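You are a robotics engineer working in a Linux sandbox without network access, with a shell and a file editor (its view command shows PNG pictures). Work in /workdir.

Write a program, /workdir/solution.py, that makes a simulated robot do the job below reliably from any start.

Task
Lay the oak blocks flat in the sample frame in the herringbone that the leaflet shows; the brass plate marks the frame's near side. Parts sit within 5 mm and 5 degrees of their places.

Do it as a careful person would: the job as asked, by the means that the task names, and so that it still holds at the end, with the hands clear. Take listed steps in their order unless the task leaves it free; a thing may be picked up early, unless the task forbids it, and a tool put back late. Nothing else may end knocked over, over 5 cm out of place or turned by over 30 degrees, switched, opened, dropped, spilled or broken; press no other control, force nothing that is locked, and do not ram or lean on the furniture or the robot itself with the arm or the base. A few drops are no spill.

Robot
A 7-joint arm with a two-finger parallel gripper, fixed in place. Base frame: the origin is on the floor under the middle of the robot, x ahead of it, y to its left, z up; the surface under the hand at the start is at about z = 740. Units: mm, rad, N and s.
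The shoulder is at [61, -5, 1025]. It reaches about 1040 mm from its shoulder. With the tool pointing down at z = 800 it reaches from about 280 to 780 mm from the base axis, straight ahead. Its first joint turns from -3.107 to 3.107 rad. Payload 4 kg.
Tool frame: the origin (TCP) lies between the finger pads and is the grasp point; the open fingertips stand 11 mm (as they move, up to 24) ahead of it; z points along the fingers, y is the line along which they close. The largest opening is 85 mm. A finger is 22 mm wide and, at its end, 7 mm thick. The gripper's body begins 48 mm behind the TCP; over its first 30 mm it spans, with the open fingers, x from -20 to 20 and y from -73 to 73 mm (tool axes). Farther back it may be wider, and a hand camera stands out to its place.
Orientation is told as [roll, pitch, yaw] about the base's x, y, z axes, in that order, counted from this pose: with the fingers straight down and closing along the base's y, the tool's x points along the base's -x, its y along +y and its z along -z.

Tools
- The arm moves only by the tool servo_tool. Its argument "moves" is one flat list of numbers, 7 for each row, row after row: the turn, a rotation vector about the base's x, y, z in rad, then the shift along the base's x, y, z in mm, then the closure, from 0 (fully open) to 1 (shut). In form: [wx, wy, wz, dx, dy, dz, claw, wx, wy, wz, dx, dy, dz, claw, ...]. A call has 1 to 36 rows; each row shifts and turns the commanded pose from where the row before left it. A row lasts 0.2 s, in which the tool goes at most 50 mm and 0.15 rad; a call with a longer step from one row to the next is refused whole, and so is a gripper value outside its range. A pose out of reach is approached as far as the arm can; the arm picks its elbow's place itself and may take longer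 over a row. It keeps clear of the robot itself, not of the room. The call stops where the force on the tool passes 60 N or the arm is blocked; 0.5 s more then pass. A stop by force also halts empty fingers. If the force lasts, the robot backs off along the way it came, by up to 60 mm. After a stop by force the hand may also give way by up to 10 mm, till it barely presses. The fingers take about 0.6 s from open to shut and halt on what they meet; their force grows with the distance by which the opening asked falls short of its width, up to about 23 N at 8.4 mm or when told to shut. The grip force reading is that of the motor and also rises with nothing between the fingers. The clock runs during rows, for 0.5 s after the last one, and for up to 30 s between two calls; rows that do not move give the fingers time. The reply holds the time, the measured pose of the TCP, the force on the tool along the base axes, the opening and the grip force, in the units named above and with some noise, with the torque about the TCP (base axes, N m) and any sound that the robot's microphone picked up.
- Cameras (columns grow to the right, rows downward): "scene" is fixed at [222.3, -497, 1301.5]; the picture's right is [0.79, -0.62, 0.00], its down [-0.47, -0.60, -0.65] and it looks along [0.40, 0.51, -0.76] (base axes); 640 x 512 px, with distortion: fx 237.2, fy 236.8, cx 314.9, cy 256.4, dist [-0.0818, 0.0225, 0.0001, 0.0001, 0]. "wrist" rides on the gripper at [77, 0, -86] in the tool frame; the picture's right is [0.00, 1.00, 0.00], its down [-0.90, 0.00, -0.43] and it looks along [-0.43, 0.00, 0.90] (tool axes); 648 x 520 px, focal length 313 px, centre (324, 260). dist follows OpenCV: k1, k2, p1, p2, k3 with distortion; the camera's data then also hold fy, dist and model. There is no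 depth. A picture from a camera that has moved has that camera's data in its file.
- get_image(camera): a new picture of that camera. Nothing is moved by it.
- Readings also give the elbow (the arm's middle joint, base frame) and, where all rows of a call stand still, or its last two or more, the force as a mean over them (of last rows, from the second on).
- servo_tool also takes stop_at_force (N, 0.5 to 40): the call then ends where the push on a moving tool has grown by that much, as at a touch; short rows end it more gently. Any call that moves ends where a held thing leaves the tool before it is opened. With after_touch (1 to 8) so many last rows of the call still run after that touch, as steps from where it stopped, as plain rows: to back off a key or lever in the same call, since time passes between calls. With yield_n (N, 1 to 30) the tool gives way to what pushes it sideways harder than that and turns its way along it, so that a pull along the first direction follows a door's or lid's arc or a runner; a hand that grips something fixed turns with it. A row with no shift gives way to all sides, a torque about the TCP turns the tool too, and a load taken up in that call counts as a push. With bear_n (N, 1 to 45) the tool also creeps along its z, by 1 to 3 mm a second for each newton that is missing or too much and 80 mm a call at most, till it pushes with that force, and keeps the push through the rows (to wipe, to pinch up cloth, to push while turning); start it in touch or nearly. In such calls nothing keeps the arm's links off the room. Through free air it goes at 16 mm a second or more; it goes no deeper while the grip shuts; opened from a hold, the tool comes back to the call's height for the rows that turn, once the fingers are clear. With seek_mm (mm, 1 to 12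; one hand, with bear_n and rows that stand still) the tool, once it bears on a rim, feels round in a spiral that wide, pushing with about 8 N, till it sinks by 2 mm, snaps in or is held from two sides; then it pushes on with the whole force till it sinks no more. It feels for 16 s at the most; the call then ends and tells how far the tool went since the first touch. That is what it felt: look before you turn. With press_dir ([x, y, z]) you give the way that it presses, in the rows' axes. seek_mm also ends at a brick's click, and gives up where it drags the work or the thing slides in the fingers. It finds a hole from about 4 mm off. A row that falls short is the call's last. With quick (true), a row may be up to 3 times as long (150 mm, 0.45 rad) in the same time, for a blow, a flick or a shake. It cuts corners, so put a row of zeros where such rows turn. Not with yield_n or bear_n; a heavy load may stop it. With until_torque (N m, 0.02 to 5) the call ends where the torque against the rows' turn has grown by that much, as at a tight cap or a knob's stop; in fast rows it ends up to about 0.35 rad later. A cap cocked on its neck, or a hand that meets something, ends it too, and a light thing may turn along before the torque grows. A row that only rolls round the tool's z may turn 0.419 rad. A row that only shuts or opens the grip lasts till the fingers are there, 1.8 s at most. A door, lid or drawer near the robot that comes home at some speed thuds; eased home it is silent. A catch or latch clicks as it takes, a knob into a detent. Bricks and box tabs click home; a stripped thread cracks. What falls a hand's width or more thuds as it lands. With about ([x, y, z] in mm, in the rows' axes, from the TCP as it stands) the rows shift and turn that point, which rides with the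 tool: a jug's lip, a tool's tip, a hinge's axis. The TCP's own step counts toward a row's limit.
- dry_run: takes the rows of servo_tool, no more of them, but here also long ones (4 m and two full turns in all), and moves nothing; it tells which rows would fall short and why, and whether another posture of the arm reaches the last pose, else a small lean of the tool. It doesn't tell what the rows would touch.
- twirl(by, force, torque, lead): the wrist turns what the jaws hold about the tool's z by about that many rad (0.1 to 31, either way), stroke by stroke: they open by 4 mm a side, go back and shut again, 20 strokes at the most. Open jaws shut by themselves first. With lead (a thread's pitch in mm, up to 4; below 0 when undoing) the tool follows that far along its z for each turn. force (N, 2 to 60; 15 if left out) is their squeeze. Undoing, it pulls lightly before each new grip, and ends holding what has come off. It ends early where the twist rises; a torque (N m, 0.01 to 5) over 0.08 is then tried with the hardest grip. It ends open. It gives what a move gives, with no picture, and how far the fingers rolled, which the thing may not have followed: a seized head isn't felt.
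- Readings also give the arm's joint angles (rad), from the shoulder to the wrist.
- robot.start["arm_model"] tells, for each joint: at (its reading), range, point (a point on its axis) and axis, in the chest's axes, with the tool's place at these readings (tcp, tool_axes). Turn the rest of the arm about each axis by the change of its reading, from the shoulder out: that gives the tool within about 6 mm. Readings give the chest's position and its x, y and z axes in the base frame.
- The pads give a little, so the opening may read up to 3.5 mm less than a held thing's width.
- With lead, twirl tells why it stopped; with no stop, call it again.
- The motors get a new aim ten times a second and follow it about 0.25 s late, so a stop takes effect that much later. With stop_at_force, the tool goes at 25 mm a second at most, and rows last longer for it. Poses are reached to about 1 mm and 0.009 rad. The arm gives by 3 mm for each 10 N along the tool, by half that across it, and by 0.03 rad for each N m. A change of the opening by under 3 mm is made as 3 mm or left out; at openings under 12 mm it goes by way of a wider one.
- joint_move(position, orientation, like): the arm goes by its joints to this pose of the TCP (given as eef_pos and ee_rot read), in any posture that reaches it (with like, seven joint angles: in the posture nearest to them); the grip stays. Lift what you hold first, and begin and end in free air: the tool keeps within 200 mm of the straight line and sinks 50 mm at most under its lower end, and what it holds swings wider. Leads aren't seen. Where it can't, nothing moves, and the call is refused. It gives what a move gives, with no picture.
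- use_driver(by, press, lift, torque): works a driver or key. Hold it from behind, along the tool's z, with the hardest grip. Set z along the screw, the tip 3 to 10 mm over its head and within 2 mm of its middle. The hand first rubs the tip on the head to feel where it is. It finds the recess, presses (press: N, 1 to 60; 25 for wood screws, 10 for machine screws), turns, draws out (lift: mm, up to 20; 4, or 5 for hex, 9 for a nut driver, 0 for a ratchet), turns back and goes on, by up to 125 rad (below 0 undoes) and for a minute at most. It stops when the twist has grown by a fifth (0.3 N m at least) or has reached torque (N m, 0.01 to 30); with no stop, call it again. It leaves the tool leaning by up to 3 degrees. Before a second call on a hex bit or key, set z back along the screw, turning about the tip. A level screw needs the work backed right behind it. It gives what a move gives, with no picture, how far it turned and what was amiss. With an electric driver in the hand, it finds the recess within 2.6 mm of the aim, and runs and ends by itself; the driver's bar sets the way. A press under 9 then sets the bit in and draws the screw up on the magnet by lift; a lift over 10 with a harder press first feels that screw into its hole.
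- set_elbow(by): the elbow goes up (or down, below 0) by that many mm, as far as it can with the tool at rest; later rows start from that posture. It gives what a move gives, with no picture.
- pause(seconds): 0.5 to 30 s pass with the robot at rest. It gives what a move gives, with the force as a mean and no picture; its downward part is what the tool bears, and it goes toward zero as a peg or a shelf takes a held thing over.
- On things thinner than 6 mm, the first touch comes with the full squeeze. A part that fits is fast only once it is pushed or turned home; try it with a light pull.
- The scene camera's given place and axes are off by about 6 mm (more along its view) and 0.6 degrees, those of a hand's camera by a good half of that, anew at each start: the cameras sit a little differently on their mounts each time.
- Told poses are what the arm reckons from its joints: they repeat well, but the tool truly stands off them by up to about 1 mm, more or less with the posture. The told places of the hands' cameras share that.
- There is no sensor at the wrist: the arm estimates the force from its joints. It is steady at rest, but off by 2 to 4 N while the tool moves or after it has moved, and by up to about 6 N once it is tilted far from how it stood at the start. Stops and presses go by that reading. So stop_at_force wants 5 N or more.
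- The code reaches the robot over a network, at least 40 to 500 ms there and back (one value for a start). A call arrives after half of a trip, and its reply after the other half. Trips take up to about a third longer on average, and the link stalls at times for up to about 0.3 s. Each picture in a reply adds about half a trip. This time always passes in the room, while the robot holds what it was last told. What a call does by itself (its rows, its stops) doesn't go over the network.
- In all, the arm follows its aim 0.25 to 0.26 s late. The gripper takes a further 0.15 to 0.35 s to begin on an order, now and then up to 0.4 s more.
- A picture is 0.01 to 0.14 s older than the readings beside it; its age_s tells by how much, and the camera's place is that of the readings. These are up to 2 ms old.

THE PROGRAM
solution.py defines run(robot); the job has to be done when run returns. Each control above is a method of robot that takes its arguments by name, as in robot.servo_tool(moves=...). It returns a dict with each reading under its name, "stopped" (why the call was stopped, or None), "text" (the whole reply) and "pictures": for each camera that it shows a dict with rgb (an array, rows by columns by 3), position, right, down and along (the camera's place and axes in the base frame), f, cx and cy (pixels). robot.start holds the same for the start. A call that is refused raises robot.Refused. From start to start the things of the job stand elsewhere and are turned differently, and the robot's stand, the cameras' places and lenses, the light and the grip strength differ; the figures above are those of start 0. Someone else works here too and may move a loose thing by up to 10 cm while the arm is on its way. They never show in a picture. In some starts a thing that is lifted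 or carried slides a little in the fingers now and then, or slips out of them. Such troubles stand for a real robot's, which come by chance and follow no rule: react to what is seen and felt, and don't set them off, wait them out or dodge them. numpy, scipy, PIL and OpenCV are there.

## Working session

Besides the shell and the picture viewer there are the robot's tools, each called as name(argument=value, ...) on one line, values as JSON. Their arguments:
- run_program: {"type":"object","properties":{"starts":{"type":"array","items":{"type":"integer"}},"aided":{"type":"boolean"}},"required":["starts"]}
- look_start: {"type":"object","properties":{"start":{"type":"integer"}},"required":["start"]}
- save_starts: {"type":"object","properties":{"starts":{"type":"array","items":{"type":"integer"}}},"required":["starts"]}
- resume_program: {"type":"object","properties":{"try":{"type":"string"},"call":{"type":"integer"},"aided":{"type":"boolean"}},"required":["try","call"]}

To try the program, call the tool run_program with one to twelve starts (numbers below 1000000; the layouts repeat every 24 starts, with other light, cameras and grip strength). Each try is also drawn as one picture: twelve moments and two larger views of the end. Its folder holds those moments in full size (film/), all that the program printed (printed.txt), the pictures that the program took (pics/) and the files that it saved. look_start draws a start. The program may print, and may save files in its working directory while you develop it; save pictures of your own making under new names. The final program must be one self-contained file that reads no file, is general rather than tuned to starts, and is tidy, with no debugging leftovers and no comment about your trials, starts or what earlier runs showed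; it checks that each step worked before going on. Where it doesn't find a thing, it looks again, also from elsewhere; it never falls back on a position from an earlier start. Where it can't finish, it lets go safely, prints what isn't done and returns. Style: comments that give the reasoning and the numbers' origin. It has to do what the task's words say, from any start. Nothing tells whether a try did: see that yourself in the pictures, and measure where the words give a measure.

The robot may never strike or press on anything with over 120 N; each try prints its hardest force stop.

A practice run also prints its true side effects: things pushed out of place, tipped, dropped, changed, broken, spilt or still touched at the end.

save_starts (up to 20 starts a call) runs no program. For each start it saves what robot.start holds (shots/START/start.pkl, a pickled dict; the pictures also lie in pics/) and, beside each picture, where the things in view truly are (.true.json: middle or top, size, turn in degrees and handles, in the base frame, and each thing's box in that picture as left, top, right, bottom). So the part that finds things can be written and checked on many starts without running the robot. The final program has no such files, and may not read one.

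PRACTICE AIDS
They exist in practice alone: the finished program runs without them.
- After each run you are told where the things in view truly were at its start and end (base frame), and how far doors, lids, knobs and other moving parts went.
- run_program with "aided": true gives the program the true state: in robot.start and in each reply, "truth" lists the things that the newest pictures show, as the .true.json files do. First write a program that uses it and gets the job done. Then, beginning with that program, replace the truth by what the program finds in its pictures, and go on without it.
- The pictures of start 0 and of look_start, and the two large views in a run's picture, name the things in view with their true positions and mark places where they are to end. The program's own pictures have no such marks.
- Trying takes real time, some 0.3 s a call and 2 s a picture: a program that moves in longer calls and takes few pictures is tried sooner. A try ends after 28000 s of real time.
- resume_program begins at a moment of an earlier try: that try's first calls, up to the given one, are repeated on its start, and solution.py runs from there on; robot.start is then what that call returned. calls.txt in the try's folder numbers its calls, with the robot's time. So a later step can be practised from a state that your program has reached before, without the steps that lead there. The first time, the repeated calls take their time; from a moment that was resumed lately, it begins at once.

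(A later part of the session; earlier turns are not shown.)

run_program(starts=[2412,2413,2414,2415,2416,2417,2418,2419,2420,2421,2422,2423])

```text
start 2412: the program ran to its end; ended at 437 s after 258 calls; force stops 0; side effects: none; picture: runs/034_start2412/film.png
truly, at the start (base frame, mm): sample frame middle [499.0, -1.0, 755.0], turned 2.0 degrees; short smoked oak block middle [450.0, -361.0, 750.0], turned 82.0 degrees; square smoked oak block middle [656.0, -284.0, 750.0], turned 46.0 degrees; long pale oak block middle [747.0, 324.0, 750.0], turned -52.0 degrees; long smoked oak block middle [639.0, 176.0, 750.0], turned 91.0 degrees; long pale oak block middle [409.0, -221.0, 750.0], turned -127.0 degrees; long smoked oak block middle [620.0, -451.0, 750.0], turned 153.0 degrees; long pale oak block middle [545.0, 214.0, 750.0], turned -128.0 degrees; short smoked oak block middle [403.0, 444.0, 750.0], turned -178.0 degrees; short pale oak block middle [641.0, -205.0, 750.0], turned -171.0 degrees; square smoked oak block middle [572.0, -305.0, 750.0], turned 141.0 degrees; square pale oak block middle [679.0, -95.0, 750.0], turned 57.0 degrees; leaflet middle [836.0, -55.0, 873.0], turned -90.0 degrees
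truly, at the end (base frame, mm): sample frame middle [499.0, -1.0, 755.0], turned 2.0 degrees; short smoked oak block middle [396.0, 36.0, 768.0], turned 92.0 degrees; square smoked oak block middle [481.0, -61.0, 768.0], turned 92.0 degrees; long pale oak block middle [439.0, -22.0, 768.0], turned 3.0 degrees; long smoked oak block middle [598.0, 24.0, 768.0], turned 92.0 degrees; long pale oak block middle [477.0, 20.0, 768.0], turned -178.0 degrees; long smoked oak block middle [559.0, -17.0, 768.0], turned -88.0 degrees; long pale oak block middle [514.0, 61.0, 768.0], turned -178.0 degrees; short smoked oak block middle [520.0, -39.0, 768.0], turned 92.0 degrees; short pale oak block middle [422.0, -64.0, 768.0], turned -178.0 degrees; square smoked oak block middle [435.0, 57.0, 768.0], turned -88.0 degrees; square pale oak block middle [600.0, -55.0, 768.0], turned 3.0 degrees; leaflet middle [836.0, -55.0, 873.0], turned -90.0 degrees
Looking again: a square smoked block has slipped out of the fingers.
Looking again: a square smoked block has slipped out of the fingers.
11 of 11 blocks lie in their places.

start 2413: the program ran to its end; ended at 392 s after 228 calls; force stops 0; side effects: none; picture: runs/034_start2413/film.png
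truly, at the start (base frame, mm): sample frame middle [495.0, 28.0, 755.0], turned 13.0 degrees; short smoked oak block middle [758.0, -196.0, 750.0], turned 94.0 degrees; square smoked oak block middle [510.0, -211.0, 750.0], turned 40.0 degrees; long pale oak block middle [501.0, 430.0, 750.0], turned 84.0 degrees; long smoked oak block middle [577.0, 266.0, 750.0], turned 55.0 degrees; long pale oak block middle [481.0, -361.0, 750.0], turned 19.0 degrees; long smoked oak block middle [525.0, -137.0, 750.0], turned 0.0 degrees; long pale oak block middle [644.0, 471.0, 750.0], turned 40.0 degrees; short smoked oak block middle [729.0, 177.0, 750.0], turned 107.0 degrees; short pale oak block middle [596.0, -226.0, 750.0], turned -92.0 degrees; square smoked oak block middle [725.0, -65.0, 750.0], turned -112.0 degrees; square pale oak block middle [704.0, 282.0, 750.0], turned -61.0 degrees
truly, at the end (base frame, mm): sample frame middle [495.0, 28.0, 755.0], turned 13.0 degrees; short smoked oak block middle [524.0, -5.0, 768.0], turned 103.0 degrees; square smoked oak block middle [422.0, 74.0, 768.0], turned 103.0 degrees; long pale oak block middle [471.0, 45.0, 768.0], turned -167.0 degrees; long smoked oak block middle [558.0, 23.0, 768.0], turned 103.0 degrees; long pale oak block middle [499.0, 92.0, 768.0], turned 13.0 degrees; long smoked oak block middle [589.0, 71.0, 768.0], turned 103.0 degrees; long pale oak block middle [441.0, -3.0, 768.0], turned 13.0 degrees; short smoked oak block middle [388.0, 46.0, 768.0], turned 103.0 degrees; short pale oak block middle [431.0, -47.0, 768.0], turned 13.0 degrees; square smoked oak block middle [489.0, -33.0, 768.0], turned -77.0 degrees; square pale oak block middle [605.0, -7.0, 768.0], turned -167.0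 degrees; leaflet middle [903.0, 81.0, 873.0], turned -92.0 degrees
Looking again: a long smoked block is not in the fingers as meant.
11 of 11 blocks lie in their places.

start 2414: the program ran to its end; ended at 627 s after 314 calls; force stops 0; side effects: none; picture: runs/034_start2414/film.png
truly, at the start (base frame, mm): sample frame middle [496.0, 150.0, 755.0], turned -87.0 degrees; short smoked oak block middle [449.0, -215.0, 750.0], turned -35.0 degrees; square smoked oak block middle [566.0, -266.0, 750.0], turned 19.0 degrees; long pale oak block middle [608.0, 373.0, 750.0], turned -119.0 degrees; long smoked oak block middle [385.0, 407.0, 750.0], turned 17.0 degrees; long pale oak block middle [553.0, -91.0, 750.0], turned 58.0 degrees; long smoked oak block middle [668.0, 22.0, 750.0], turned 112.0 degrees; long pale oak block middle [814.0, 428.0, 750.0], turned 108.0 degrees; short smoked oak block middle [585.0, 532.0, 750.0], turned 49.0 degrees; short pale oak block middle [698.0, -199.0, 750.0], turned -92.0 degrees; square smoked oak block middle [643.0, 208.0, 750.0], turned -153.0 degrees; square pale oak block middle [682.0, 507.0, 750.0], turned -53.0 degrees
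truly, at the end (base frame, mm): sample frame middle [428.0, 188.0, 755.0], turned -85.0 degrees; short smoked oak block middle [461.0, 291.0, 768.0], turned 5.0 degrees; square smoked oak block middle [369.0, 201.0, 768.0], turned 5.0 degrees; long pale oak block middle [491.0, 174.0, 768.0], turned -85.0 degrees; long smoked oak block middle [458.0, 90.0, 768.0], turned 5.0 degrees; long pale oak block middle [448.0, 210.0, 768.0], turned -85.0 degrees; long smoked oak block middle [415.0, 126.0, 768.0], turned -175.0 degrees; long pale oak block middle [405.0, 245.0, 768.0], turned 95.0 degrees; short smoked oak block middle [391.0, 164.0, 768.0], turned 5.0 degrees; short pale oak block middle [363.0, 261.0, 768.0], turned -84.0 degrees; square smoked oak block middle [484.0, 254.0, 768.0], turned -175.0 degrees; square pale oak block middle [377.0, 83.0, 768.0], turned -85.0 degrees; leaflet middle [868.0, 89.0, 873.0], turned -84.0 degrees
Looking again: the frame does not show where it was.
Looking again: a long pale block has slipped out of the fingers.
Looking again: a square smoked block has slipped out of the fingers.
Looking again: a short pale block has slipped out of the fingers.
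11 of 11 blocks lie in their places.

start 2415: the program ran to its end; ended at 429 s after 246 calls; force stops 0; side effects: none; picture: runs/034_start2415/film.png
truly, at the start (base frame, mm): sample frame middle [559.0, 50.0, 755.0], turned -90.0 degrees; short smoked oak block middle [576.0, -388.0, 750.0], turned 53.0 degrees; square smoked oak block middle [463.0, -254.0, 750.0], turned 119.0 degrees; long pale oak block middle [673.0, 403.0, 750.0], turned -81.0 degrees; long smoked oak block middle [701.0, 273.0, 750.0], turned 149.0 degrees; long pale oak block middle [721.0, -186.0, 750.0], turned -37.0 degrees; long smoked oak block middle [493.0, -163.0, 750.0], turned -22.0 degrees; long pale oak block middle [334.0, 386.0, 750.0], turned -142.0 degrees; short smoked oak block middle [507.0, 420.0, 750.0], turned 73.0 degrees; short pale oak block middle [726.0, -67.0, 750.0], turned -115.0 degrees; square smoked oak block middle [362.0, -48.0, 750.0], turned 9.0 degrees; square pale oak block middle [383.0, 187.0, 750.0], turned -59.0 degrees
truly, at the end (base frame, mm): sample frame middle [560.0, 50.0, 755.0], turned -90.0 degrees; short smoked oak block middle [522.0, 30.0, 768.0], turned 0.0 degrees; square smoked oak block middle [501.0, 69.0, 768.0], turned 180.0 degrees; long pale oak block middle [541.0, 109.0, 768.0], turned -90.0 degrees; long smoked oak block middle [541.0, -10.0, 768.0], turned 180.0 degrees; long pale oak block middle [621.0, 32.0, 768.0], turned -90.0 degrees; long smoked oak block middle [581.0, -50.0, 768.0], turned 0.0 degrees; long pale oak block middle [581.0, 71.0, 768.0], turned 90.0 degrees; short smoked oak block middle [601.0, 151.0, 768.0], turned -180.0 degrees; short pale oak block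 middle [501.0, 129.0, 768.0], turned -89.0 degrees; square smoked oak block middle [621.0, 112.0, 768.0], turned 0.0 degrees; square pale oak block middle [500.0, -49.0, 768.0], turned -90.0 degrees; leaflet middle [893.0, 105.0, 873.0], turned -94.0 degrees
Looking again: a long pale block has slipped out of the fingers.
Looking again: a square smoked block has slipped out of the fingers.
11 of 11 blocks lie in their places.

start 2416: the program ran to its end; ended at 358 s after 215 calls; force stops 0; side effects: none; picture: runs/034_start2416/film.png
truly, at the start (base frame, mm): sample frame middle [565.0, 59.0, 755.0], turned -89.0 degrees; short smoked oak block middle [417.0, -341.0, 750.0], turned 79.0 degrees; square smoked oak block middle [333.0, -132.0, 750.0], turned -111.0 degrees; long pale oak block middle [396.0, 356.0, 750.0], turned 125.0 degrees; long smoked oak block middle [626.0, 377.0, 750.0], turned -112.0 degrees; long pale oak block middle [637.0, -353.0, 750.0], turned -40.0 degrees; long smoked oak block middle [490.0, -135.0, 750.0], turned -12.0 degrees; long pale oak block middle [576.0, 248.0, 750.0], turned 11.0 degrees; short smoked oak block middle [704.0, 168.0, 750.0], turned 92.0 degrees; short pale oak block middle [401.0, 24.0, 750.0], turned -171.0 degrees; square smoked oak block middle [562.0, -243.0, 750.0], turned 28.0 degrees; square pale oak block middle [633.0, -144.0, 750.0], turned -15.0 degrees
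truly, at the end (base frame, mm): sample frame middle [565.0, 59.0, 755.0], turned -88.0 degrees; short smoked oak block middle [526.0, 38.0, 768.0], turned 1.0 degrees; square smoked oak block middle [625.0, 122.0, 768.0], turned 2.0 degrees; long pale oak block middle [587.0, 81.0, 768.0], turned 92.0 degrees; long smoked oak block middle [548.0, -1.0, 768.0], turned 1.0 degrees; long pale oak block middle [546.0, 118.0, 768.0], turned 92.0 degrees; long smoked oak block middle [589.0, -41.0, 768.0], turned 2.0 degrees; long pale oak block middle [627.0, 42.0, 768.0], turned -88.0 degrees; short smoked oak block middle [604.0, 161.0, 768.0], turned 2.0 degrees; short pale oak block middle [505.0, 137.0, 768.0], turned -89.0 degrees; square smoked oak block middle [507.0, 77.0, 768.0], turned 1.0 degrees; square pale oak block middle [509.0, -41.0, 768.0], turned -88.0 degrees; leaflet middle [852.0, 36.0, 873.0], turned -89.0 degrees
11 of 11 blocks lie in their places.

start 2417: the program ran to its end; ended at 433 s after 244 calls; force stops 0; side effects: none; picture: runs/034_start2417/film.png
truly, at the start (base frame, mm): sample frame middle [585.0, 43.0, 755.0], turned -93.0 degrees; short smoked oak block middle [779.0, -271.0, 750.0], turned 141.0 degrees; square smoked oak block middle [414.0, -290.0, 750.0], turned 122.0 degrees; long pale oak block middle [494.0, 453.0, 750.0], turned -38.0 degrees; long smoked oak block middle [629.0, 312.0, 750.0], turned -3.0 degrees; long pale oak block middle [545.0, -247.0, 750.0], turned -138.0 degrees; long smoked oak block middle [556.0, -141.0, 750.0], turned 5.0 degrees; long pale oak block middle [592.0, 248.0, 750.0], turned 1.0 degrees; short smoked oak block middle [735.0, 415.0, 750.0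], turned 17.0 degrees; short pale oak block middle [743.0, 43.0, 750.0], turned 70.0 degrees; square smoked oak block middle [810.0, -158.0, 750.0], turned 43.0 degrees; square pale oak block middle [358.0, 155.0, 750.0], turned 7.0 degrees
truly, at the end (base frame, mm): sample frame middle [585.0, 43.0, 755.0], turned -93.0 degrees; short smoked oak block middle [631.0, 141.0, 768.0], turned 177.0 degrees; square smoked oak block middle [649.0, 101.0, 768.0], turned 177.0 degrees; long pale oak block middle [570.0, 103.0, 768.0], turned -93.0 degrees; long smoked oak block middle [563.0, -16.0, 768.0], turned -3.0 degrees; long pale oak block middle [608.0, 62.0, 768.0], turned -93.0 degrees; long smoked oak block middle [601.0, -59.0, 768.0], turned -3.0 degrees; long pale oak block middle [645.0, 22.0, 768.0], turned -93.0 degrees; short smoked oak block middle [546.0, 24.0, 768.0], turned -3.0 degrees; short pale oak block middle [531.0, 124.0, 768.0], turned 87.0 degrees; square smoked oak block middle [527.0, 64.0, 768.0], turned -3.0 degrees; square pale oak block middle [521.0, -54.0, 768.0], turned -93.0 degrees; leaflet middle [918.0, 133.0, 873.0], turned -95.0 degrees
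Looking again: a long pale block has slipped out of the fingers.
11 of 11 blocks lie in their places.

start 2418: the program ran to its end; ended at 402 s after 228 calls; force stops 0; side effects: none; picture: runs/034_start2418/film.png
truly, at the start (base frame, mm): sample frame middle [509.0, 104.0, 755.0], turned 1.0 degrees; short smoked oak block middle [466.0, -329.0, 750.0], turned -165.0 degrees; square smoked oak block middle [659.0, -280.0, 750.0], turned 126.0 degrees; long pale oak block middle [674.0, 259.0, 750.0], turned -170.0 degrees; long smoked oak block middle [460.0, 531.0, 750.0], turned 158.0 degrees; long pale oak block middle [429.0, -178.0, 750.0], turned 35.0 degrees; long smoked oak block middle [553.0, -66.0, 750.0], turned 18.0 degrees; long pale oak block middle [471.0, 327.0, 750.0], turned -74.0 degrees; short smoked oak block middle [743.0, 426.0, 750.0], turned 51.0 degrees; short pale oak block middle [603.0, -177.0, 750.0], turned 115.0 degrees; square smoked oak block middle [683.0, -102.0, 750.0], turned -155.0 degrees; square pale oak block middle [607.0, 435.0, 750.0], turned 73.0 degrees
truly, at the end (base frame, mm): sample frame middle [509.0, 104.0, 755.0], turned 2.0 degrees; short smoked oak block middle [407.0, 143.0, 768.0], turned -88.0 degrees; square smoked oak block middle [492.0, 46.0, 768.0], turned 91.0 degrees; long pale oak block middle [525.0, 166.0, 768.0], turned -178.0 degrees; long smoked oak block middle [570.0, 87.0, 768.0], turned 91.0 degrees; long pale oak block middle [450.0, 84.0, 768.0], turned 1.0 degrees; long smoked oak block middle [609.0, 128.0, 768.0], turned 92.0 degrees; long pale oak block middle [488.0, 125.0, 768.0], turned -179.0 degrees; short smoked oak block middle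 [531.0, 66.0, 768.0], turned 91.0 degrees; short pale oak block middle [431.0, 43.0, 768.0], turned -178.0 degrees; square smoked oak block middle [446.0, 164.0, 768.0], turned -88.0 degrees; square pale oak block middle [610.0, 48.0, 768.0], turned 1.0 degrees; leaflet middle [866.0, 132.0, 873.0], turned -94.0 degrees
11 of 11 blocks lie in their places.

start 2419: the program ran to its end; ended at 526 s after 276 calls; force stops 0; side effects: none; picture: runs/034_start2419/film.png
truly, at the start (base frame, mm): sample frame middle [402.0, 72.0, 755.0], turned 162.0 degrees; short smoked oak block middle [559.0, -150.0, 750.0], turned 119.0 degrees; square smoked oak block middle [344.0, -113.0, 750.0], turned -150.0 degrees; long pale oak block middle [602.0, 446.0, 750.0], turned 18.0 degrees; long smoked oak block middle [522.0, 339.0, 750.0], turned -1.0 degrees; long pale oak block middle [547.0, -248.0, 750.0], turned 15.0 degrees; long smoked oak block middle [658.0, 50.0, 750.0], turned 74.0 degrees; long pale oak block middle [450.0, 267.0, 750.0], turned -169.0 degrees; short smoked oak block middle [442.0, 430.0, 750.0], turned -179.0 degrees; short pale oak block middle [688.0, -141.0, 750.0], turned 178.0 degrees; square smoked oak block middle [636.0, -67.0, 750.0], turned -95.0 degrees; square pale oak block middle [614.0, 162.0, 750.0], turned -14.0 degrees
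truly, at the end (base frame, mm): sample frame middle [402.0, 72.0, 755.0], turned 162.0 degrees; short smoked oak block middle [485.0, 2.0, 768.0], turned 72.0 degrees; square smoked oak block middle [442.0, -5.0, 768.0], turned -108.0 degrees; long pale oak block middle [465.0, 71.0, 768.0], turned -18.0 degrees; long smoked oak block middle [351.0, 108.0, 768.0], turned 72.0 degrees; long pale oak block middle [414.0, 45.0, 768.0], turned -18.0 degrees; long smoked oak block middle [300.0, 83.0, 768.0], turned 72.0 degrees; long pale oak block middle [366.0, 19.0, 768.0], turned 162.0 degrees; short smoked oak block middle [394.0, 114.0, 768.0], turned 72.0 degrees; short pale oak block middle [495.0, 103.0, 768.0], turned 162.0 degrees; square smoked oak block middle [438.0, 121.0, 768.0], turned -108.0 degrees; square pale oak block middle [325.0, 158.0, 768.0], turned -18.0 degrees
Looking again: a short smoked block has slipped out of the fingers.
Looking again: a long smoked block has slipped out of the fingers.
Looking again: a square smoked block has slipped out of the fingers.
Looking again: a square pale block has slipped out of the fingers.
11 of 11 blocks lie in their places.

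start 2420: the program ran to its end; ended at 412 s after 240 calls; force stops 0; side effects: none; picture: runs/034_start2420/film.png
truly, at the start (base frame, mm): sample frame middle [615.0, 46.0, 755.0], turned -98.0 degrees; short smoked oak block middle [388.0, -201.0, 750.0], turned 180.0 degrees; square smoked oak block middle [784.0, -275.0, 750.0], turned 9.0 degrees; long pale oak block middle [646.0, 402.0, 750.0], turned 142.0 degrees; long smoked oak block middle [578.0, 271.0, 750.0], turned -81.0 degrees; long pale oak block middle [622.0, -232.0, 750.0], turned 8.0 degrees; long smoked oak block middle [536.0, -147.0, 750.0], turned 6.0 degrees; long pale oak block middle [432.0, 410.0, 750.0], turned -73.0 degrees; short smoked oak block middle [787.0, 384.0, 750.0], turned -49.0 degrees; short pale oak block middle [764.0, -151.0, 750.0], turned 2.0 degrees; square smoked oak block middle [610.0, -323.0, 750.0], turned -110.0 degrees; square pale oak block middle [400.0, 218.0, 750.0], turned 115.0 degrees
truly, at the end (base frame, mm): sample frame middle [615.0, 46.0, 755.0], turned -98.0 degrees; short smoked oak block middle [670.0, 140.0, 768.0], turned 172.0 degrees; square smoked oak block middle [560.0, 73.0, 768.0], turned -8.0 degrees; long pale oak block middle [639.0, 64.0, 768.0], turned 82.0 degrees; long smoked oak block middle [588.0, -10.0, 768.0], turned 171.0 degrees; long pale oak block middle [673.0, 19.0, 768.0], turned 82.0 degrees; long smoked oak block middle [622.0, -56.0, 768.0], turned -8.0 degrees; long pale oak block middle [605.0, 108.0, 768.0], turned -98.0 degrees; short smoked oak block middle [574.0, 31.0, 768.0], turned -9.0 degrees; short pale oak block middle [568.0, 132.0, 768.0], turned 82.0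 degrees; square smoked oak block middle [684.0, 98.0, 768.0], turned 172.0 degrees; square pale oak block middle [543.0, -44.0, 768.0], turned 81.0 degrees; leaflet middle [954.0, 100.0, 873.0], turned -81.0 degrees
11 of 11 blocks lie in their places.

start 2421: the program ran to its end; ended at 404 s after 228 calls; force stops 0; side effects: none; picture: runs/034_start2421/film.png
truly, at the start (base frame, mm): sample frame middle [466.0, -11.0, 755.0], turned -26.0 degrees; short smoked oak block middle [484.0, -436.0, 750.0], turned 19.0 degrees; square smoked oak block middle [679.0, -133.0, 750.0], turned 75.0 degrees; long pale oak block middle [438.0, 396.0, 750.0], turned 53.0 degrees; long smoked oak block middle [376.0, 248.0, 750.0], turned -107.0 degrees; long pale oak block middle [517.0, -242.0, 750.0], turned -49.0 degrees; long smoked oak block middle [421.0, -270.0, 750.0], turned -96.0 degrees; long pale oak block middle [633.0, 218.0, 750.0], turned 13.0 degrees; short smoked oak block middle [658.0, 408.0, 750.0], turned -110.0 degrees; short pale oak block middle [682.0, -275.0, 750.0], turned 94.0 degrees; square smoked oak block middle [588.0, -343.0, 750.0], turned -84.0 degrees; square pale oak block middle [526.0, 284.0, 750.0], turned -177.0 degrees
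truly, at the end (base frame, mm): sample frame middle [466.0, -11.0, 755.0], turned -26.0 degrees; short smoked oak block middle [394.0, 70.0, 768.0], turned 64.0 degrees; square smoked oak block middle [438.0, 71.0, 768.0], turned 64.0 degrees; long pale oak block middle [404.0, -1.0, 768.0], turned -26.0 degrees; long smoked oak block middle [565.0, -37.0, 768.0], turned -116.0 degrees; long pale oak block middle [509.0, 35.0, 768.0], turned -26.0 degrees; long smoked oak block middle [511.0, -54.0, 768.0], turned -117.0 degrees; long pale oak block middle [457.0, 17.0, 768.0], turned -26.0 degrees; short smoked oak block middle [466.0, -55.0, 768.0], turned -117.0 degrees; short pale oak block middle [368.0, -29.0, 768.0], turned -26.0 degrees; square smoked oak block middle [422.0, -54.0, 768.0], turned -117.0 degrees; square pale oak block middle [529.0, -108.0, 768.0], turned 154.0 degrees; leaflet middle [888.0, 105.0, 873.0], turned -87.0 degrees
Looking again: a short smoked block is not in the fingers as meant.
11 of 11 blocks lie in their places.

start 2422: the program ran to its end; ended at 414 s after 245 calls; force stops 0; side effects: none; picture: runs/034_start2422/film.png
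truly, at the start (base frame, mm): sample frame middle [608.0, 58.0, 755.0], turned -87.0 degrees; short smoked oak block middle [426.0, -212.0, 750.0], turned -15.0 degrees; square smoked oak block middle [537.0, -386.0, 750.0], turned 85.0 degrees; long pale oak block middle [658.0, 411.0, 750.0], turned -114.0 degrees; long smoked oak block middle [314.0, 187.0, 750.0], turned 146.0 degrees; long pale oak block middle [546.0, -248.0, 750.0], turned 37.0 degrees; long smoked oak block middle [488.0, -137.0, 750.0], turned -5.0 degrees; long pale oak block middle [487.0, 421.0, 750.0], turned 167.0 degrees; short smoked oak block middle [589.0, 290.0, 750.0], turned 35.0 degrees; short pale oak block middle [675.0, -212.0, 750.0], turned 40.0 degrees; square smoked oak block middle [442.0, -291.0, 750.0], turned 81.0 degrees; square pale oak block middle [421.0, 243.0, 750.0], turned -63.0 degrees
truly, at the end (base frame, mm): sample frame middle [608.0, 59.0, 755.0], turned -86.0 degrees; short smoked oak block middle [570.0, 36.0, 768.0], turned 3.0 degrees; square smoked oak block middle [548.0, 74.0, 768.0], turned 3.0 degrees; long pale oak block middle [587.0, 116.0, 768.0], turned -86.0 degrees; long smoked oak block middle [593.0, -3.0, 768.0], turned -177.0 degrees; long pale oak block middle [671.0, 43.0, 768.0], turned 94.0 degrees; long smoked oak block middle [636.0, -41.0, 768.0], turned 4.0 degrees; long pale oak block middle [629.0, 80.0, 768.0], turned 94.0 degrees; short smoked oak block middle [643.0, 161.0, 768.0], turned 4.0 degrees; short pale oak block middle [545.0, 135.0, 768.0], turned 93.0 degrees; square smoked oak block middle [666.0, 123.0, 768.0], turned -176.0 degrees; square pale oak block middle [555.0, -44.0, 768.0], turned -87.0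 degrees; leaflet middle [844.0, 95.0, 873.0], turned -95.0 degrees
Looking again: a long pale block has slipped out of the fingers.
Looking again: a short pale block has slipped out of the fingers.
11 of 11 blocks lie in their places.

start 2423: the program ran to its end; ended at 381 s after 228 calls; force stops 0; side effects: none; picture: runs/034_start2423/film.png
truly, at the start (base frame, mm): sample frame middle [721.0, -30.0, 755.0], turned 90.0 degrees; short smoked oak block middle [519.0, 11.0, 750.0], turned 38.0 degrees; square smoked oak block middle [669.0, -284.0, 750.0], turned -147.0 degrees; long pale oak block middle [552.0, 328.0, 750.0], turned 11.0 degrees; long smoked oak block middle [766.0, 204.0, 750.0], turned -97.0 degrees; long pale oak block middle [782.0, -229.0, 750.0], turned 166.0 degrees; long smoked oak block middle [532.0, -136.0, 750.0], turned -105.0 degrees; long pale oak block middle [733.0, 449.0, 750.0], turned -100.0 degrees; short smoked oak block middle [561.0, 214.0, 750.0], turned 154.0 degrees; short pale oak block middle [521.0, -277.0, 750.0], turned -126.0 degrees; square smoked oak block middle [516.0, -367.0, 750.0], turned -95.0 degrees; square pale oak block middle [672.0, 181.0, 750.0], turned 178.0 degrees
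truly, at the end (base frame, mm): sample frame middle [721.0, -30.0, 755.0], turned 90.0 degrees; short smoked oak block middle [680.0, -130.0, 768.0], turned 0.0 degrees; square smoked oak block middle [660.0, -91.0, 768.0], turned 180.0 degrees; long pale oak block middle [660.0, -11.0, 768.0], turned -90.0 degrees; long smoked oak block middle [740.0, 30.0, 768.0], turned 179.0 degrees; long pale oak block middle [700.0, -50.0, 768.0], turned 90.0 degrees; long smoked oak block middle [700.0, 71.0, 768.0], turned 0.0 degrees; long pale oak block middle [739.0, -90.0, 768.0], turned -90.0 degrees; short smoked oak block middle [759.0, -10.0, 768.0], turned 179.0 degrees; short pale oak block middle [780.0, -110.0, 768.0], turned -90.0 degrees; square smoked oak block middle [779.0, -50.0, 768.0], turned -1.0 degrees; square pale oak block middle [780.0, 69.0, 768.0], turned 89.0 degrees; leaflet middle [1032.0, 163.0, 873.0], turned -94.0 degrees
11 of 11 blocks lie in their places.
```

```bash
cd /workdir && md5sum solution.py && wc -l solution.py && ls && ls -d */ | head -50
```

```text
12da2b0b751e3c91853de67f677cfcd5  solution.py
1945 solution.py
aided.py
cal.pkl
dev.py
ed.py
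harness.py
harness2.py
lg.sh
mk.sh
mont.py
o.txt
parts
pics
runs
shots
sol_dev.py
solution.py
start0
summ.py
t.py
parts/
pics/
runs/
shots/
start0/
```

run_program(starts=[4800,4801,4802,4803,4804,4805,4806,4807,4808,4809,4810,4811])

```text
start 4800: the program ran to its end; ended at 477 s after 254 calls; force stops 0; side effects: none; picture: runs/035_start4800/film.png
truly, at the start (base frame, mm): sample frame middle [591.0, -71.0, 755.0], turned -89.0 degrees; short smoked oak block middle [564.0, -309.0, 750.0], turned 45.0 degrees; square smoked oak block middle [736.0, -393.0, 750.0], turned -37.0 degrees; long pale oak block middle [506.0, 281.0, 750.0], turned -78.0 degrees; long smoked oak block middle [366.0, 91.0, 750.0], turned -128.0 degrees; long pale oak block middle [363.0, -185.0, 750.0], turned 161.0 degrees; long smoked oak block middle [383.0, -435.0, 750.0], turned 150.0 degrees; long pale oak block middle [528.0, 127.0, 750.0], turned -20.0 degrees; short smoked oak block middle [612.0, 272.0, 750.0], turned -32.0 degrees; short pale oak block middle [812.0, -236.0, 750.0], turned -37.0 degrees; square smoked oak block middle [386.0, -54.0, 750.0], turned -27.0 degrees; square pale oak block middle [676.0, 177.0, 750.0], turned -75.0 degrees
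truly, at the end (base frame, mm): sample frame middle [591.0, -71.0, 755.0], turned -89.0 degrees; short smoked oak block middle [631.0, 30.0, 768.0], turned 1.0 degrees; square smoked oak block middle [532.0, -52.0, 768.0], turned 0.0 degrees; long pale oak block middle [572.0, -11.0, 768.0], turned -89.0 degrees; long smoked oak block middle [614.0, -171.0, 768.0], turned -179.0 degrees; long pale oak block middle [613.0, -51.0, 768.0], turned -89.0 degrees; long smoked oak block middle [572.0, -131.0, 768.0], turned -180.0 degrees; long pale oak block middle [653.0, -88.0, 768.0], turned -89.0 degrees; short smoked oak block middle [553.0, -91.0, 768.0], turned 0.0 degrees; short pale oak block middle [532.0, 8.0, 768.0], turned -89.0 degrees; square smoked oak block middle [651.0, -9.0, 768.0], turned 1.0 degrees; square pale oak block middle [533.0, -171.0, 768.0], turned -90.0 degrees; leaflet middle [881.0, 56.0, 873.0], turned -86.0 degrees
Looking again: a short smoked block is not in the fingers as meant.
11 of 11 blocks lie in their places.

start 4801: the program ran to its end; ended at 556 s after 284 calls; force stops 0; side effects: none; picture: runs/035_start4801/film.png
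truly, at the start (base frame, mm): sample frame middle [469.0, -53.0, 755.0], turned -38.0 degrees; short smoked oak block middle [459.0, -275.0, 750.0], turned -172.0 degrees; square smoked oak block middle [633.0, -290.0, 750.0], turned 152.0 degrees; long pale oak block middle [572.0, 324.0, 750.0], turned -153.0 degrees; long smoked oak block middle [500.0, 199.0, 750.0], turned 1.0 degrees; long pale oak block middle [670.0, -407.0, 750.0], turned -106.0 degrees; long smoked oak block middle [739.0, -269.0, 750.0], turned 144.0 degrees; long pale oak block middle [695.0, 155.0, 750.0], turned -3.0 degrees; short smoked oak block middle [704.0, 333.0, 750.0], turned -43.0 degrees; short pale oak block middle [470.0, -414.0, 750.0], turned -82.0 degrees; square smoked oak block middle [744.0, -135.0, 750.0], turned 31.0 degrees; square pale oak block middle [704.0, 10.0, 750.0], turned 127.0 degrees
truly, at the end (base frame, mm): sample frame middle [469.0, -53.0, 755.0], turned -38.0 degrees; short smoked oak block middle [416.0, 42.0, 768.0], turned -128.0 degrees; square smoked oak block middle [418.0, -87.0, 768.0], turned -129.0 degrees; long pale oak block middle [467.0, -24.0, 768.0], turned 142.0 degrees; long smoked oak block middle [561.0, -99.0, 768.0], turned 52.0 degrees; long pale oak block middle [412.0, -31.0, 768.0], turned -38.0 degrees; long smoked oak block middle [504.0, -105.0, 768.0], turned -129.0 degrees; long pale oak block middle [522.0, -16.0, 768.0], turned -38.0 degrees; short smoked oak block middle [461.0, -96.0, 768.0], turned -129.0 degrees; short pale oak block middle [371.0, -49.0, 768.0], turned 141.0 degrees; square smoked oak block middle [459.0, 33.0, 768.0], turned 52.0 degrees; square pale oak block middle [511.0, -161.0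, 768.0], turned 141.0 degrees
Looking again: a square smoked block has slipped out of the fingers.
Looking again: a long pale block has slipped out of the fingers.
Looking again: a square smoked block does not show where it should be.
11 of 11 blocks lie in their places.

start 4802: the program ran to its end; ended at 372 s after 223 calls; force stops 0; side effects: none; picture: runs/035_start4802/film.png
truly, at the start (base frame, mm): sample frame middle [424.0, -9.0, 755.0], turned 17.0 degrees; short smoked oak block middle [544.0, -254.0, 750.0], turned 177.0 degrees; square smoked oak block middle [661.0, -343.0, 750.0], turned -22.0 degrees; long pale oak block middle [537.0, 398.0, 750.0], turned 158.0 degrees; long smoked oak block middle [535.0, 258.0, 750.0], turned -1.0 degrees; long pale oak block middle [443.0, -253.0, 750.0], turned 83.0 degrees; long smoked oak block middle [565.0, -432.0, 750.0], turned 54.0 degrees; long pale oak block middle [442.0, 188.0, 750.0], turned -173.0 degrees; short smoked oak block middle [405.0, 323.0, 750.0], turned 93.0 degrees; short pale oak block middle [645.0, -203.0, 750.0], turned -27.0 degrees; square smoked oak block middle [684.0, -43.0, 750.0], turned -71.0 degrees; square pale oak block middle [685.0, 300.0, 750.0], turned 49.0 degrees; leaflet middle [890.0, 67.0, 873.0], turned -96.0 degrees
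truly, at the end (base frame, mm): sample frame middle [423.0, -9.0, 755.0], turned 17.0 degrees; short smoked oak block middle [315.0, 1.0, 768.0], turned -73.0 degrees; square smoked oak block middle [423.0, -70.0, 768.0], turned -73.0 degrees; long pale oak block middle [372.0, -44.0, 768.0], turned -163.0 degrees; long smoked oak block middle [513.0, 41.0, 768.0], turned -73.0 degrees; long pale oak block middle [397.0, 6.0, 768.0], turned 17.0 degrees; long smoked oak block middle [486.0, -10.0, 768.0], turned 107.0 degrees; long pale oak block middle [423.0, 55.0, 768.0], turned -163.0 degrees; short smoked oak block middle [454.0, -39.0, 768.0], turned 107.0 degrees; short pale oak block middle [365.0, -88.0, 768.0], turned 16.0 degrees; square smoked oak block middle [347.0, 31.0, 768.0], turned -73.0 degrees; square pale oak block middle [536.0, -35.0, 768.0], turned 17.0 degrees
Looking again: a long pale block does not show where it should be.
11 of 11 blocks lie in their places.

start 4803: the program ran to its end; ended at 464 s after 238 calls; force stops 0; side effects: none; picture: runs/035_start4803/film.png
truly, at the start (base frame, mm): sample frame middle [612.0, 47.0, 755.0], turned -89.0 degrees; short smoked oak block middle [567.0, -243.0, 750.0], turned 175.0 degrees; square smoked oak block middle [630.0, -147.0, 750.0], turned 149.0 degrees; long pale oak block middle [513.0, 374.0, 750.0], turned 10.0 degrees; long smoked oak block middle [585.0, 305.0, 750.0], turned 3.0 degrees; long pale oak block middle [424.0, 8.0, 750.0], turned -96.0 degrees; long smoked oak block middle [422.0, -137.0, 750.0], turned 54.0 degrees; long pale oak block middle [628.0, 240.0, 750.0], turned -6.0 degrees; short smoked oak block middle [800.0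, 288.0, 750.0], turned 145.0 degrees; short pale oak block middle [732.0, -154.0, 750.0], turned 19.0 degrees; square smoked oak block middle [758.0, -44.0, 750.0], turned 123.0 degrees; square pale oak block middle [672.0, 472.0, 750.0], turned -152.0 degrees
truly, at the end (base frame, mm): sample frame middle [612.0, 48.0, 755.0], turned -89.0 degrees; short smoked oak block middle [652.0, 149.0, 768.0], turned -179.0 degrees; square smoked oak block middle [553.0, 66.0, 768.0], turned -179.0 degrees; long pale oak block middle [593.0, 106.0, 768.0], turned -89.0 degrees; long smoked oak block middle [635.0, -53.0, 768.0], turned 1.0 degrees; long pale oak block middle [634.0, 68.0, 768.0], turned -89.0 degrees; long smoked oak block middle [593.0, -13.0, 768.0], turned 1.0 degrees; long pale oak block middle [674.0, 30.0, 768.0], turned -89.0 degrees; short smoked oak block middle [575.0, 27.0, 768.0], turned -179.0 degrees; short pale oak block middle [553.0, 125.0, 768.0], turned 91.0 degrees; square smoked oak block middle [673.0, 109.0, 768.0], turned -179.0 degrees; square pale oak block middle [555.0, -53.0, 768.0], turned 91.0 degrees; leaflet middle [923.0, -41.0, 873.0], turned -88.0 degrees
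Looking again: a short smoked block does not show where it should be.
11 of 11 blocks lie in their places.

start 4804: the program ran to its end; ended at 425 s after 241 calls; force stops 0; side effects: none; picture: runs/035_start4804/film.png
truly, at the start (base frame, mm): sample frame middle [675.0, 96.0, 755.0], turned -89.0 degrees; short smoked oak block middle [398.0, -206.0, 750.0], turned -19.0 degrees; square smoked oak block middle [632.0, -317.0, 750.0], turned 169.0 degrees; long pale oak block middle [452.0, 456.0, 750.0], turned -61.0 degrees; long smoked oak block middle [500.0, 204.0, 750.0], turned 74.0 degrees; long pale oak block middle [579.0, -186.0, 750.0], turned -30.0 degrees; long smoked oak block middle [558.0, -95.0, 750.0], turned -6.0 degrees; long pale oak block middle [698.0, 403.0, 750.0], turned 179.0 degrees; short smoked oak block middle [686.0, 301.0, 750.0], turned 59.0 degrees; short pale oak block middle [730.0, -171.0, 750.0], turned 109.0 degrees; square smoked oak block middle [822.0, -172.0, 750.0], turned 102.0 degrees; square pale oak block middle [823.0, 185.0, 750.0], turned -48.0 degrees
truly, at the end (base frame, mm): sample frame middle [675.0, 97.0, 755.0], turned -89.0 degrees; short smoked oak block middle [636.0, 75.0, 768.0], turned 1.0 degrees; square smoked oak block middle [735.0, 159.0, 768.0], turned -179.0 degrees; long pale oak block middle [696.0, 117.0, 768.0], turned -89.0 degrees; long smoked oak block middle [656.0, 36.0, 768.0], turned 1.0 degrees; long pale oak block middle [736.0, 79.0, 768.0], turned 91.0 degrees; long smoked oak block middle [698.0, -4.0, 768.0], turned 1.0 degrees; long pale oak block middle [655.0, 156.0, 768.0], turned 91.0 degrees; short smoked oak block middle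 [714.0, 198.0, 768.0], turned 1.0 degrees; short pale oak block middle [615.0, 175.0, 768.0], turned 91.0 degrees; square smoked oak block middle [616.0, 114.0, 768.0], turned -179.0 degrees; square pale oak block middle [617.0, -5.0, 768.0], turned -89.0 degrees; leaflet middle [984.0, 58.0, 873.0], turned -94.0 degrees
11 of 11 blocks lie in their places.

start 4805: the program ran to its end; ended at 585 s after 301 calls; force stops 0; side effects: none; picture: runs/035_start4805/film.png
truly, at the start (base frame, mm): sample frame middle [649.0, 118.0, 755.0], turned -80.0 degrees; short smoked oak block middle [388.0, -121.0, 750.0], turned -33.0 degrees; square smoked oak block middle [474.0, 82.0, 750.0], turned 90.0 degrees; long pale oak block middle [528.0, 499.0, 750.0], turned 58.0 degrees; long smoked oak block middle [548.0, 356.0, 750.0], turned 41.0 degrees; long pale oak block middle [692.0, -261.0, 750.0], turned -25.0 degrees; long smoked oak block middle [588.0, -120.0, 750.0], turned 123.0 degrees; long pale oak block middle [372.0, 129.0, 750.0], turned -126.0 degrees; short smoked oak block middle [671.0, 393.0, 750.0], turned -75.0 degrees; short pale oak block middle [774.0, -99.0, 750.0], turned -95.0 degrees; square smoked oak block middle [395.0, -238.0, 750.0], turned -61.0 degrees; square pale oak block middle [876.0, 330.0, 750.0], turned -32.0 degrees
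truly, at the end (base frame, mm): sample frame middle [649.0, 118.0, 755.0], turned -80.0 degrees; short smoked oak block middle [673.0, 224.0, 768.0], turned 10.0 degrees; square smoked oak block middle [699.0, 188.0, 768.0], turned -170.0 degrees; long pale oak block middle [667.0, 141.0, 768.0], turned 100.0 degrees; long smoked oak block middle [686.0, 22.0, 768.0], turned 10.0 degrees; long pale oak block middle [712.0, 110.0, 768.0], turned -80.0 degrees; long smoked oak block middle [639.0, 55.0, 768.0], turned -171.0 degrees; long pale oak block middle [621.0, 173.0, 768.0], turned -80.0 degrees; short smoked oak block middle [615.0, 91.0, 768.0], turned -171.0 degrees; short pale oak block middle [578.0, 186.0, 768.0], turned -80.0 degrees; square smoked oak block middle [587.0, 127.0, 768.0], turned 11.0 degrees; square pale oak block middle [608.0, 10.0, 768.0], turned -80.0 degrees; leaflet middle [930.0, 51.0, 873.0], turned -95.0 degrees
Looking again: a square smoked block has slipped out of the fingers.
Looking again: a long pale block has slipped out of the fingers.
Looking again: a long pale block has slipped out of the fingers.
Looking again: a long pale block has slipped out of the fingers.
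11 of 11 blocks lie in their places.

start 4806: the program ran to its end; ended at 450 s after 257 calls; force stops 0; side effects: none; picture: runs/035_start4806/film.png
truly, at the start (base frame, mm): sample frame middle [622.0, 44.0, 755.0], turned -92.0 degrees; short smoked oak block middle [658.0, -335.0, 750.0], turned -175.0 degrees; square smoked oak block middle [522.0, -413.0, 750.0], turned -26.0 degrees; long pale oak block middle [579.0, 356.0, 750.0], turned -175.0 degrees; long smoked oak block middle [453.0, 249.0, 750.0], turned -110.0 degrees; long pale oak block middle [510.0, -223.0, 750.0], turned 21.0 degrees; long smoked oak block middle [689.0, -149.0, 750.0], turned 21.0 degrees; long pale oak block middle [657.0, 245.0, 750.0], turned 24.0 degrees; short smoked oak block middle [796.0, 388.0, 750.0], turned 172.0 degrees; short pale oak block middle [716.0, -254.0, 750.0], turned -94.0 degrees; square smoked oak block middle [817.0, -217.0, 750.0], turned -89.0 degrees; square pale oak block middle [433.0, 444.0, 750.0], turned 41.0 degrees
truly, at the end (base frame, mm): sample frame middle [622.0, 44.0, 755.0], turned -92.0 degrees; short smoked oak block middle [667.0, 143.0, 768.0], turned 178.0 degrees; square smoked oak block middle [685.0, 103.0, 768.0], turned -2.0 degrees; long pale oak block middle [606.0, 105.0, 768.0], turned 88.0 degrees; long smoked oak block middle [601.0, -15.0, 768.0], turned 177.0 degrees; long pale oak block middle [644.0, 63.0, 768.0], turned 88.0 degrees; long smoked oak block middle [639.0, -57.0, 768.0], turned -2.0 degrees; long pale oak block middle [682.0, 24.0, 768.0], turned -92.0 degrees; short smoked oak block middle [583.0, 25.0, 768.0], turned 177.0 degrees; short pale oak block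 middle [566.0, 125.0, 768.0], turned -91.0 degrees; square smoked oak block middle [564.0, 66.0, 768.0], turned -2.0 degrees; square pale oak block middle [559.0, -53.0, 768.0], turned 88.0 degrees; leaflet middle [935.0, 54.0, 873.0], turned -76.0 degrees
Looking again: a long pale block has slipped out of the fingers.
11 of 11 blocks lie in their places.

start 4807: the program ran to its end; ended at 470 s after 241 calls; force stops 0; side effects: none; picture: runs/035_start4807/film.png
truly, at the start (base frame, mm): sample frame middle [491.0, 12.0, 755.0], turned 150.0 degrees; short smoked oak block middle [607.0, -375.0, 750.0], turned -102.0 degrees; square smoked oak block middle [515.0, -418.0, 750.0], turned 8.0 degrees; long pale oak block middle [609.0, 394.0, 750.0], turned 179.0 degrees; long smoked oak block middle [671.0, 296.0, 750.0], turned 55.0 degrees; long pale oak block middle [454.0, -278.0, 750.0], turned 105.0 degrees; long smoked oak block middle [597.0, -173.0, 750.0], turned 1.0 degrees; long pale oak block middle [447.0, 271.0, 750.0], turned 120.0 degrees; short smoked oak block middle [783.0, -44.0, 750.0], turned -50.0 degrees; short pale oak block middle [728.0, -147.0, 750.0], turned 14.0 degrees; square smoked oak block middle [578.0, -271.0, 750.0], turned 3.0 degrees; square pale oak block middle [735.0, 181.0, 750.0], turned -110.0 degrees
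truly, at the end (base frame, mm): sample frame middle [444.0, 91.0, 755.0], turned 151.0 degrees; short smoked oak block middle [445.0, 134.0, 768.0], turned -120.0 degrees; square smoked oak block middle [489.0, 133.0, 768.0], turned 60.0 degrees; long pale oak block middle [452.0, 62.0, 768.0], turned 151.0 degrees; long smoked oak block middle [401.0, 137.0, 768.0], turned 60.0 degrees; long pale oak block middle [505.0, 78.0, 768.0], turned 152.0 degrees; long smoked oak block middle [346.0, 121.0, 768.0], turned 61.0 degrees; long pale oak block middle [399.0, 46.0, 768.0], turned 151.0 degrees; short smoked oak block middle [513.0, 6.0, 768.0], turned -119.0 degrees; short pale oak block middle [542.0, 104.0, 768.0], turned -28.0 degrees; square smoked oak block middle [469.0, 8.0, 768.0], turned 61.0 degrees; square pale oak block middle [386.0, 190.0, 768.0], turned -29.0 degrees
Looking again: the frame does not show where it was.
11 of 11 blocks lie in their places.

start 4808: the program ran to its end; ended at 443 s after 228 calls; force stops 0; side effects: none; picture: runs/035_start4808/film.png
truly, at the start (base frame, mm): sample frame middle [503.0, 29.0, 755.0], turned 179.0 degrees; short smoked oak block middle [782.0, -321.0, 750.0], turned -37.0 degrees; square smoked oak block middle [480.0, -426.0, 750.0], turned 28.0 degrees; long pale oak block middle [541.0, 407.0, 750.0], turned 12.0 degrees; long smoked oak block middle [405.0, 238.0, 750.0], turned -24.0 degrees; long pale oak block middle [547.0, -285.0, 750.0], turned -165.0 degrees; long smoked oak block middle [745.0, -43.0, 750.0], turned 76.0 degrees; long pale oak block middle [566.0, 212.0, 750.0], turned 3.0 degrees; short smoked oak block middle [742.0, 318.0, 750.0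], turned 77.0 degrees; short pale oak block middle [663.0, -402.0, 750.0], turned -97.0 degrees; square smoked oak block middle [653.0, -156.0, 750.0], turned 22.0 degrees; square pale oak block middle [731.0, 159.0, 750.0], turned -153.0 degrees
truly, at the end (base frame, mm): sample frame middle [503.0, 29.0, 755.0], turned 179.0 degrees; short smoked oak block middle [483.0, 67.0, 768.0], turned 89.0 degrees; square smoked oak block middle [523.0, 87.0, 768.0], turned 89.0 degrees; long pale oak block middle [562.0, 46.0, 768.0], turned -1.0 degrees; long smoked oak block middle [402.0, 9.0, 768.0], turned -91.0 degrees; long pale oak block middle [523.0, 7.0, 768.0], turned 179.0 degrees; long smoked oak block middle [443.0, 49.0, 768.0], turned 89.0 degrees; long pale oak block middle [483.0, -32.0, 768.0], turned -1.0 degrees; short smoked oak block middle [603.0, -14.0, 768.0], turned 89.0 degrees; short pale oak block middle [582.0, 86.0, 768.0], turned 179.0 degrees; square smoked oak block middle [563.0, -33.0, 768.0], turned 89.0 degrees; square pale oak block middle [404.0, 89.0, 768.0], turned 179.0 degrees; leaflet middle [932.0, -22.0, 873.0], turned -91.0 degrees
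11 of 11 blocks lie in their places.

start 4809: the program ran to its end; ended at 489 s after 249 calls; force stops 0; side effects: none; picture: runs/035_start4809/film.png
truly, at the start (base frame, mm): sample frame middle [559.0, 100.0, 755.0], turned -90.0 degrees; short smoked oak block middle [318.0, -76.0, 750.0], turned -148.0 degrees; square smoked oak block middle [490.0, -175.0, 750.0], turned 155.0 degrees; long pale oak block middle [394.0, 122.0, 750.0], turned 85.0 degrees; long smoked oak block middle [613.0, 560.0, 750.0], turned 112.0 degrees; long pale oak block middle [785.0, -177.0, 750.0], turned 88.0 degrees; long smoked oak block middle [646.0, -207.0, 750.0], turned 92.0 degrees; long pale oak block middle [468.0, 357.0, 750.0], turned 81.0 degrees; short smoked oak block middle [690.0, 303.0, 750.0], turned 99.0 degrees; short pale oak block middle [406.0, -64.0, 750.0], turned 84.0 degrees; square smoked oak block middle [723.0, 177.0, 750.0], turned 107.0 degrees; square pale oak block middle [540.0, 374.0, 750.0], turned -87.0 degrees
truly, at the end (base frame, mm): sample frame middle [560.0, 100.0, 755.0], turned -90.0 degrees; short smoked oak block middle [520.0, 79.0, 768.0], turned 179.0 degrees; square smoked oak block middle [501.0, 119.0, 768.0], turned 179.0 degrees; long pale oak block middle [621.0, 81.0, 768.0], turned 90.0 degrees; long smoked oak block middle [540.0, 40.0, 768.0], turned 179.0 degrees; long pale oak block middle [541.0, 159.0, 768.0], turned 90.0 degrees; long smoked oak block middle [581.0, 0.0, 768.0], turned 0.0 degrees; long pale oak block middle [581.0, 120.0, 768.0], turned 90.0 degrees; short smoked oak block middle [601.0, 201.0, 768.0], turned 0.0 degrees; short pale oak block middle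 [502.0, 179.0, 768.0], turned 90.0 degrees; square smoked oak block middle [621.0, 161.0, 768.0], turned -180.0 degrees; square pale oak block middle [500.0, 0.0, 768.0], turned -90.0 degrees; leaflet middle [905.0, 119.0, 873.0], turned -97.0 degrees
Looking again: a long smoked block does not show where it should be.
11 of 11 blocks lie in their places.

start 4810: the program ran to its end; ended at 384 s after 228 calls; force stops 0; side effects: none; picture: runs/035_start4810/film.png
truly, at the start (base frame, mm): sample frame middle [506.0, 186.0, 755.0], turned -2.0 degrees; short smoked oak block middle [442.0, -150.0, 750.0], turned -4.0 degrees; square smoked oak block middle [781.0, -256.0, 750.0], turned 147.0 degrees; long pale oak block middle [523.0, 530.0, 750.0], turned 166.0 degrees; long smoked oak block middle [544.0, 433.0, 750.0], turned 7.0 degrees; long pale oak block middle [664.0, -96.0, 750.0], turned 2.0 degrees; long smoked oak block middle [478.0, 30.0, 750.0], turned -176.0 degrees; long pale oak block middle [589.0, 359.0, 750.0], turned -10.0 degrees; short smoked oak block middle [714.0, 260.0, 750.0], turned -123.0 degrees; short pale oak block middle [712.0, -175.0, 750.0], turned -14.0 degrees; square smoked oak block middle [703.0, -306.0, 750.0], turned 70.0 degrees; square pale oak block middle [772.0, 401.0, 750.0], turned 76.0 degrees
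truly, at the end (base frame, mm): sample frame middle [506.0, 186.0, 755.0], turned -2.0 degrees; short smoked oak block middle [525.0, 148.0, 768.0], turned 88.0 degrees; square smoked oak block middle [485.0, 128.0, 768.0], turned -92.0 degrees; long pale oak block middle [446.0, 170.0, 768.0], turned 178.0 degrees; long smoked oak block middle [565.0, 166.0, 768.0], turned -92.0 degrees; long pale oak block middle [487.0, 209.0, 768.0], turned -2.0 degrees; long smoked oak block middle [607.0, 204.0, 768.0], turned -92.0 degrees; long pale oak block middle [526.0, 247.0, 768.0], turned -2.0 degrees; short smoked oak block middle [407.0, 230.0, 768.0], turned -92.0 degrees; short pale oak block middle [425.0, 130.0, 768.0], turned -1.0 degrees; square smoked oak block middle [447.0, 249.0, 768.0], turned 88.0 degrees; square pale oak block middle [603.0, 124.0, 768.0], turned -1.0 degrees; leaflet middle [940.0, 117.0, 873.0], turned -90.0 degrees
11 of 11 blocks lie in their places.

start 4811: the program ran to its end; ended at 451 s after 240 calls; force stops 0; side effects: none; picture: runs/035_start4811/film.png
truly, at the start (base frame, mm): sample frame middle [559.0, -50.0, 755.0], turned -90.0 degrees; short smoked oak block middle [625.0, -484.0, 750.0], turned 23.0 degrees; square smoked oak block middle [449.0, -307.0, 750.0], turned -6.0 degrees; long pale oak block middle [628.0, 351.0, 750.0], turned -41.0 degrees; long smoked oak block middle [316.0, 186.0, 750.0], turned -87.0 degrees; long pale oak block middle [550.0, -304.0, 750.0], turned -137.0 degrees; long smoked oak block middle [713.0, -336.0, 750.0], turned -43.0 degrees; long pale oak block middle [422.0, 187.0, 750.0], turned 101.0 degrees; short smoked oak block middle [634.0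, 235.0, 750.0], turned 170.0 degrees; short pale oak block middle [720.0, -211.0, 750.0], turned 80.0 degrees; square smoked oak block middle [393.0, -74.0, 750.0], turned 124.0 degrees; square pale oak block middle [718.0, -49.0, 750.0], turned 155.0 degrees
truly, at the end (base frame, mm): sample frame middle [560.0, -50.0, 755.0], turned -90.0 degrees; short smoked oak block middle [521.0, -71.0, 768.0], turned 0.0 degrees; square smoked oak block middle [501.0, -31.0, 768.0], turned 0.0 degrees; long pale oak block middle [541.0, 9.0, 768.0], turned -90.0 degrees; long smoked oak block middle [581.0, -150.0, 768.0], turned 0.0 degrees; long pale oak block middle [621.0, -69.0, 768.0], turned -90.0 degrees; long smoked oak block middle [541.0, -110.0, 768.0], turned 0.0 degrees; long pale oak block middle [581.0, -30.0, 768.0], turned 90.0 degrees; short smoked oak block middle [601.0, 51.0, 768.0], turned -180.0 degrees; short pale oak block middle [500.0, 30.0, 768.0], turned 90.0 degrees; square smoked oak block middle [621.0, 11.0, 768.0], turned -180.0 degrees; square pale oak block middle [501.0, -150.0, 768.0], turned 90.0 degrees; leaflet middle [872.0, -46.0, 873.0], turned -87.0 degrees
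Looking again: a long smoked block has slipped out of the fingers.
Looking again: a square pale block does not show where it should be.
11 of 11 blocks lie in their places.
```

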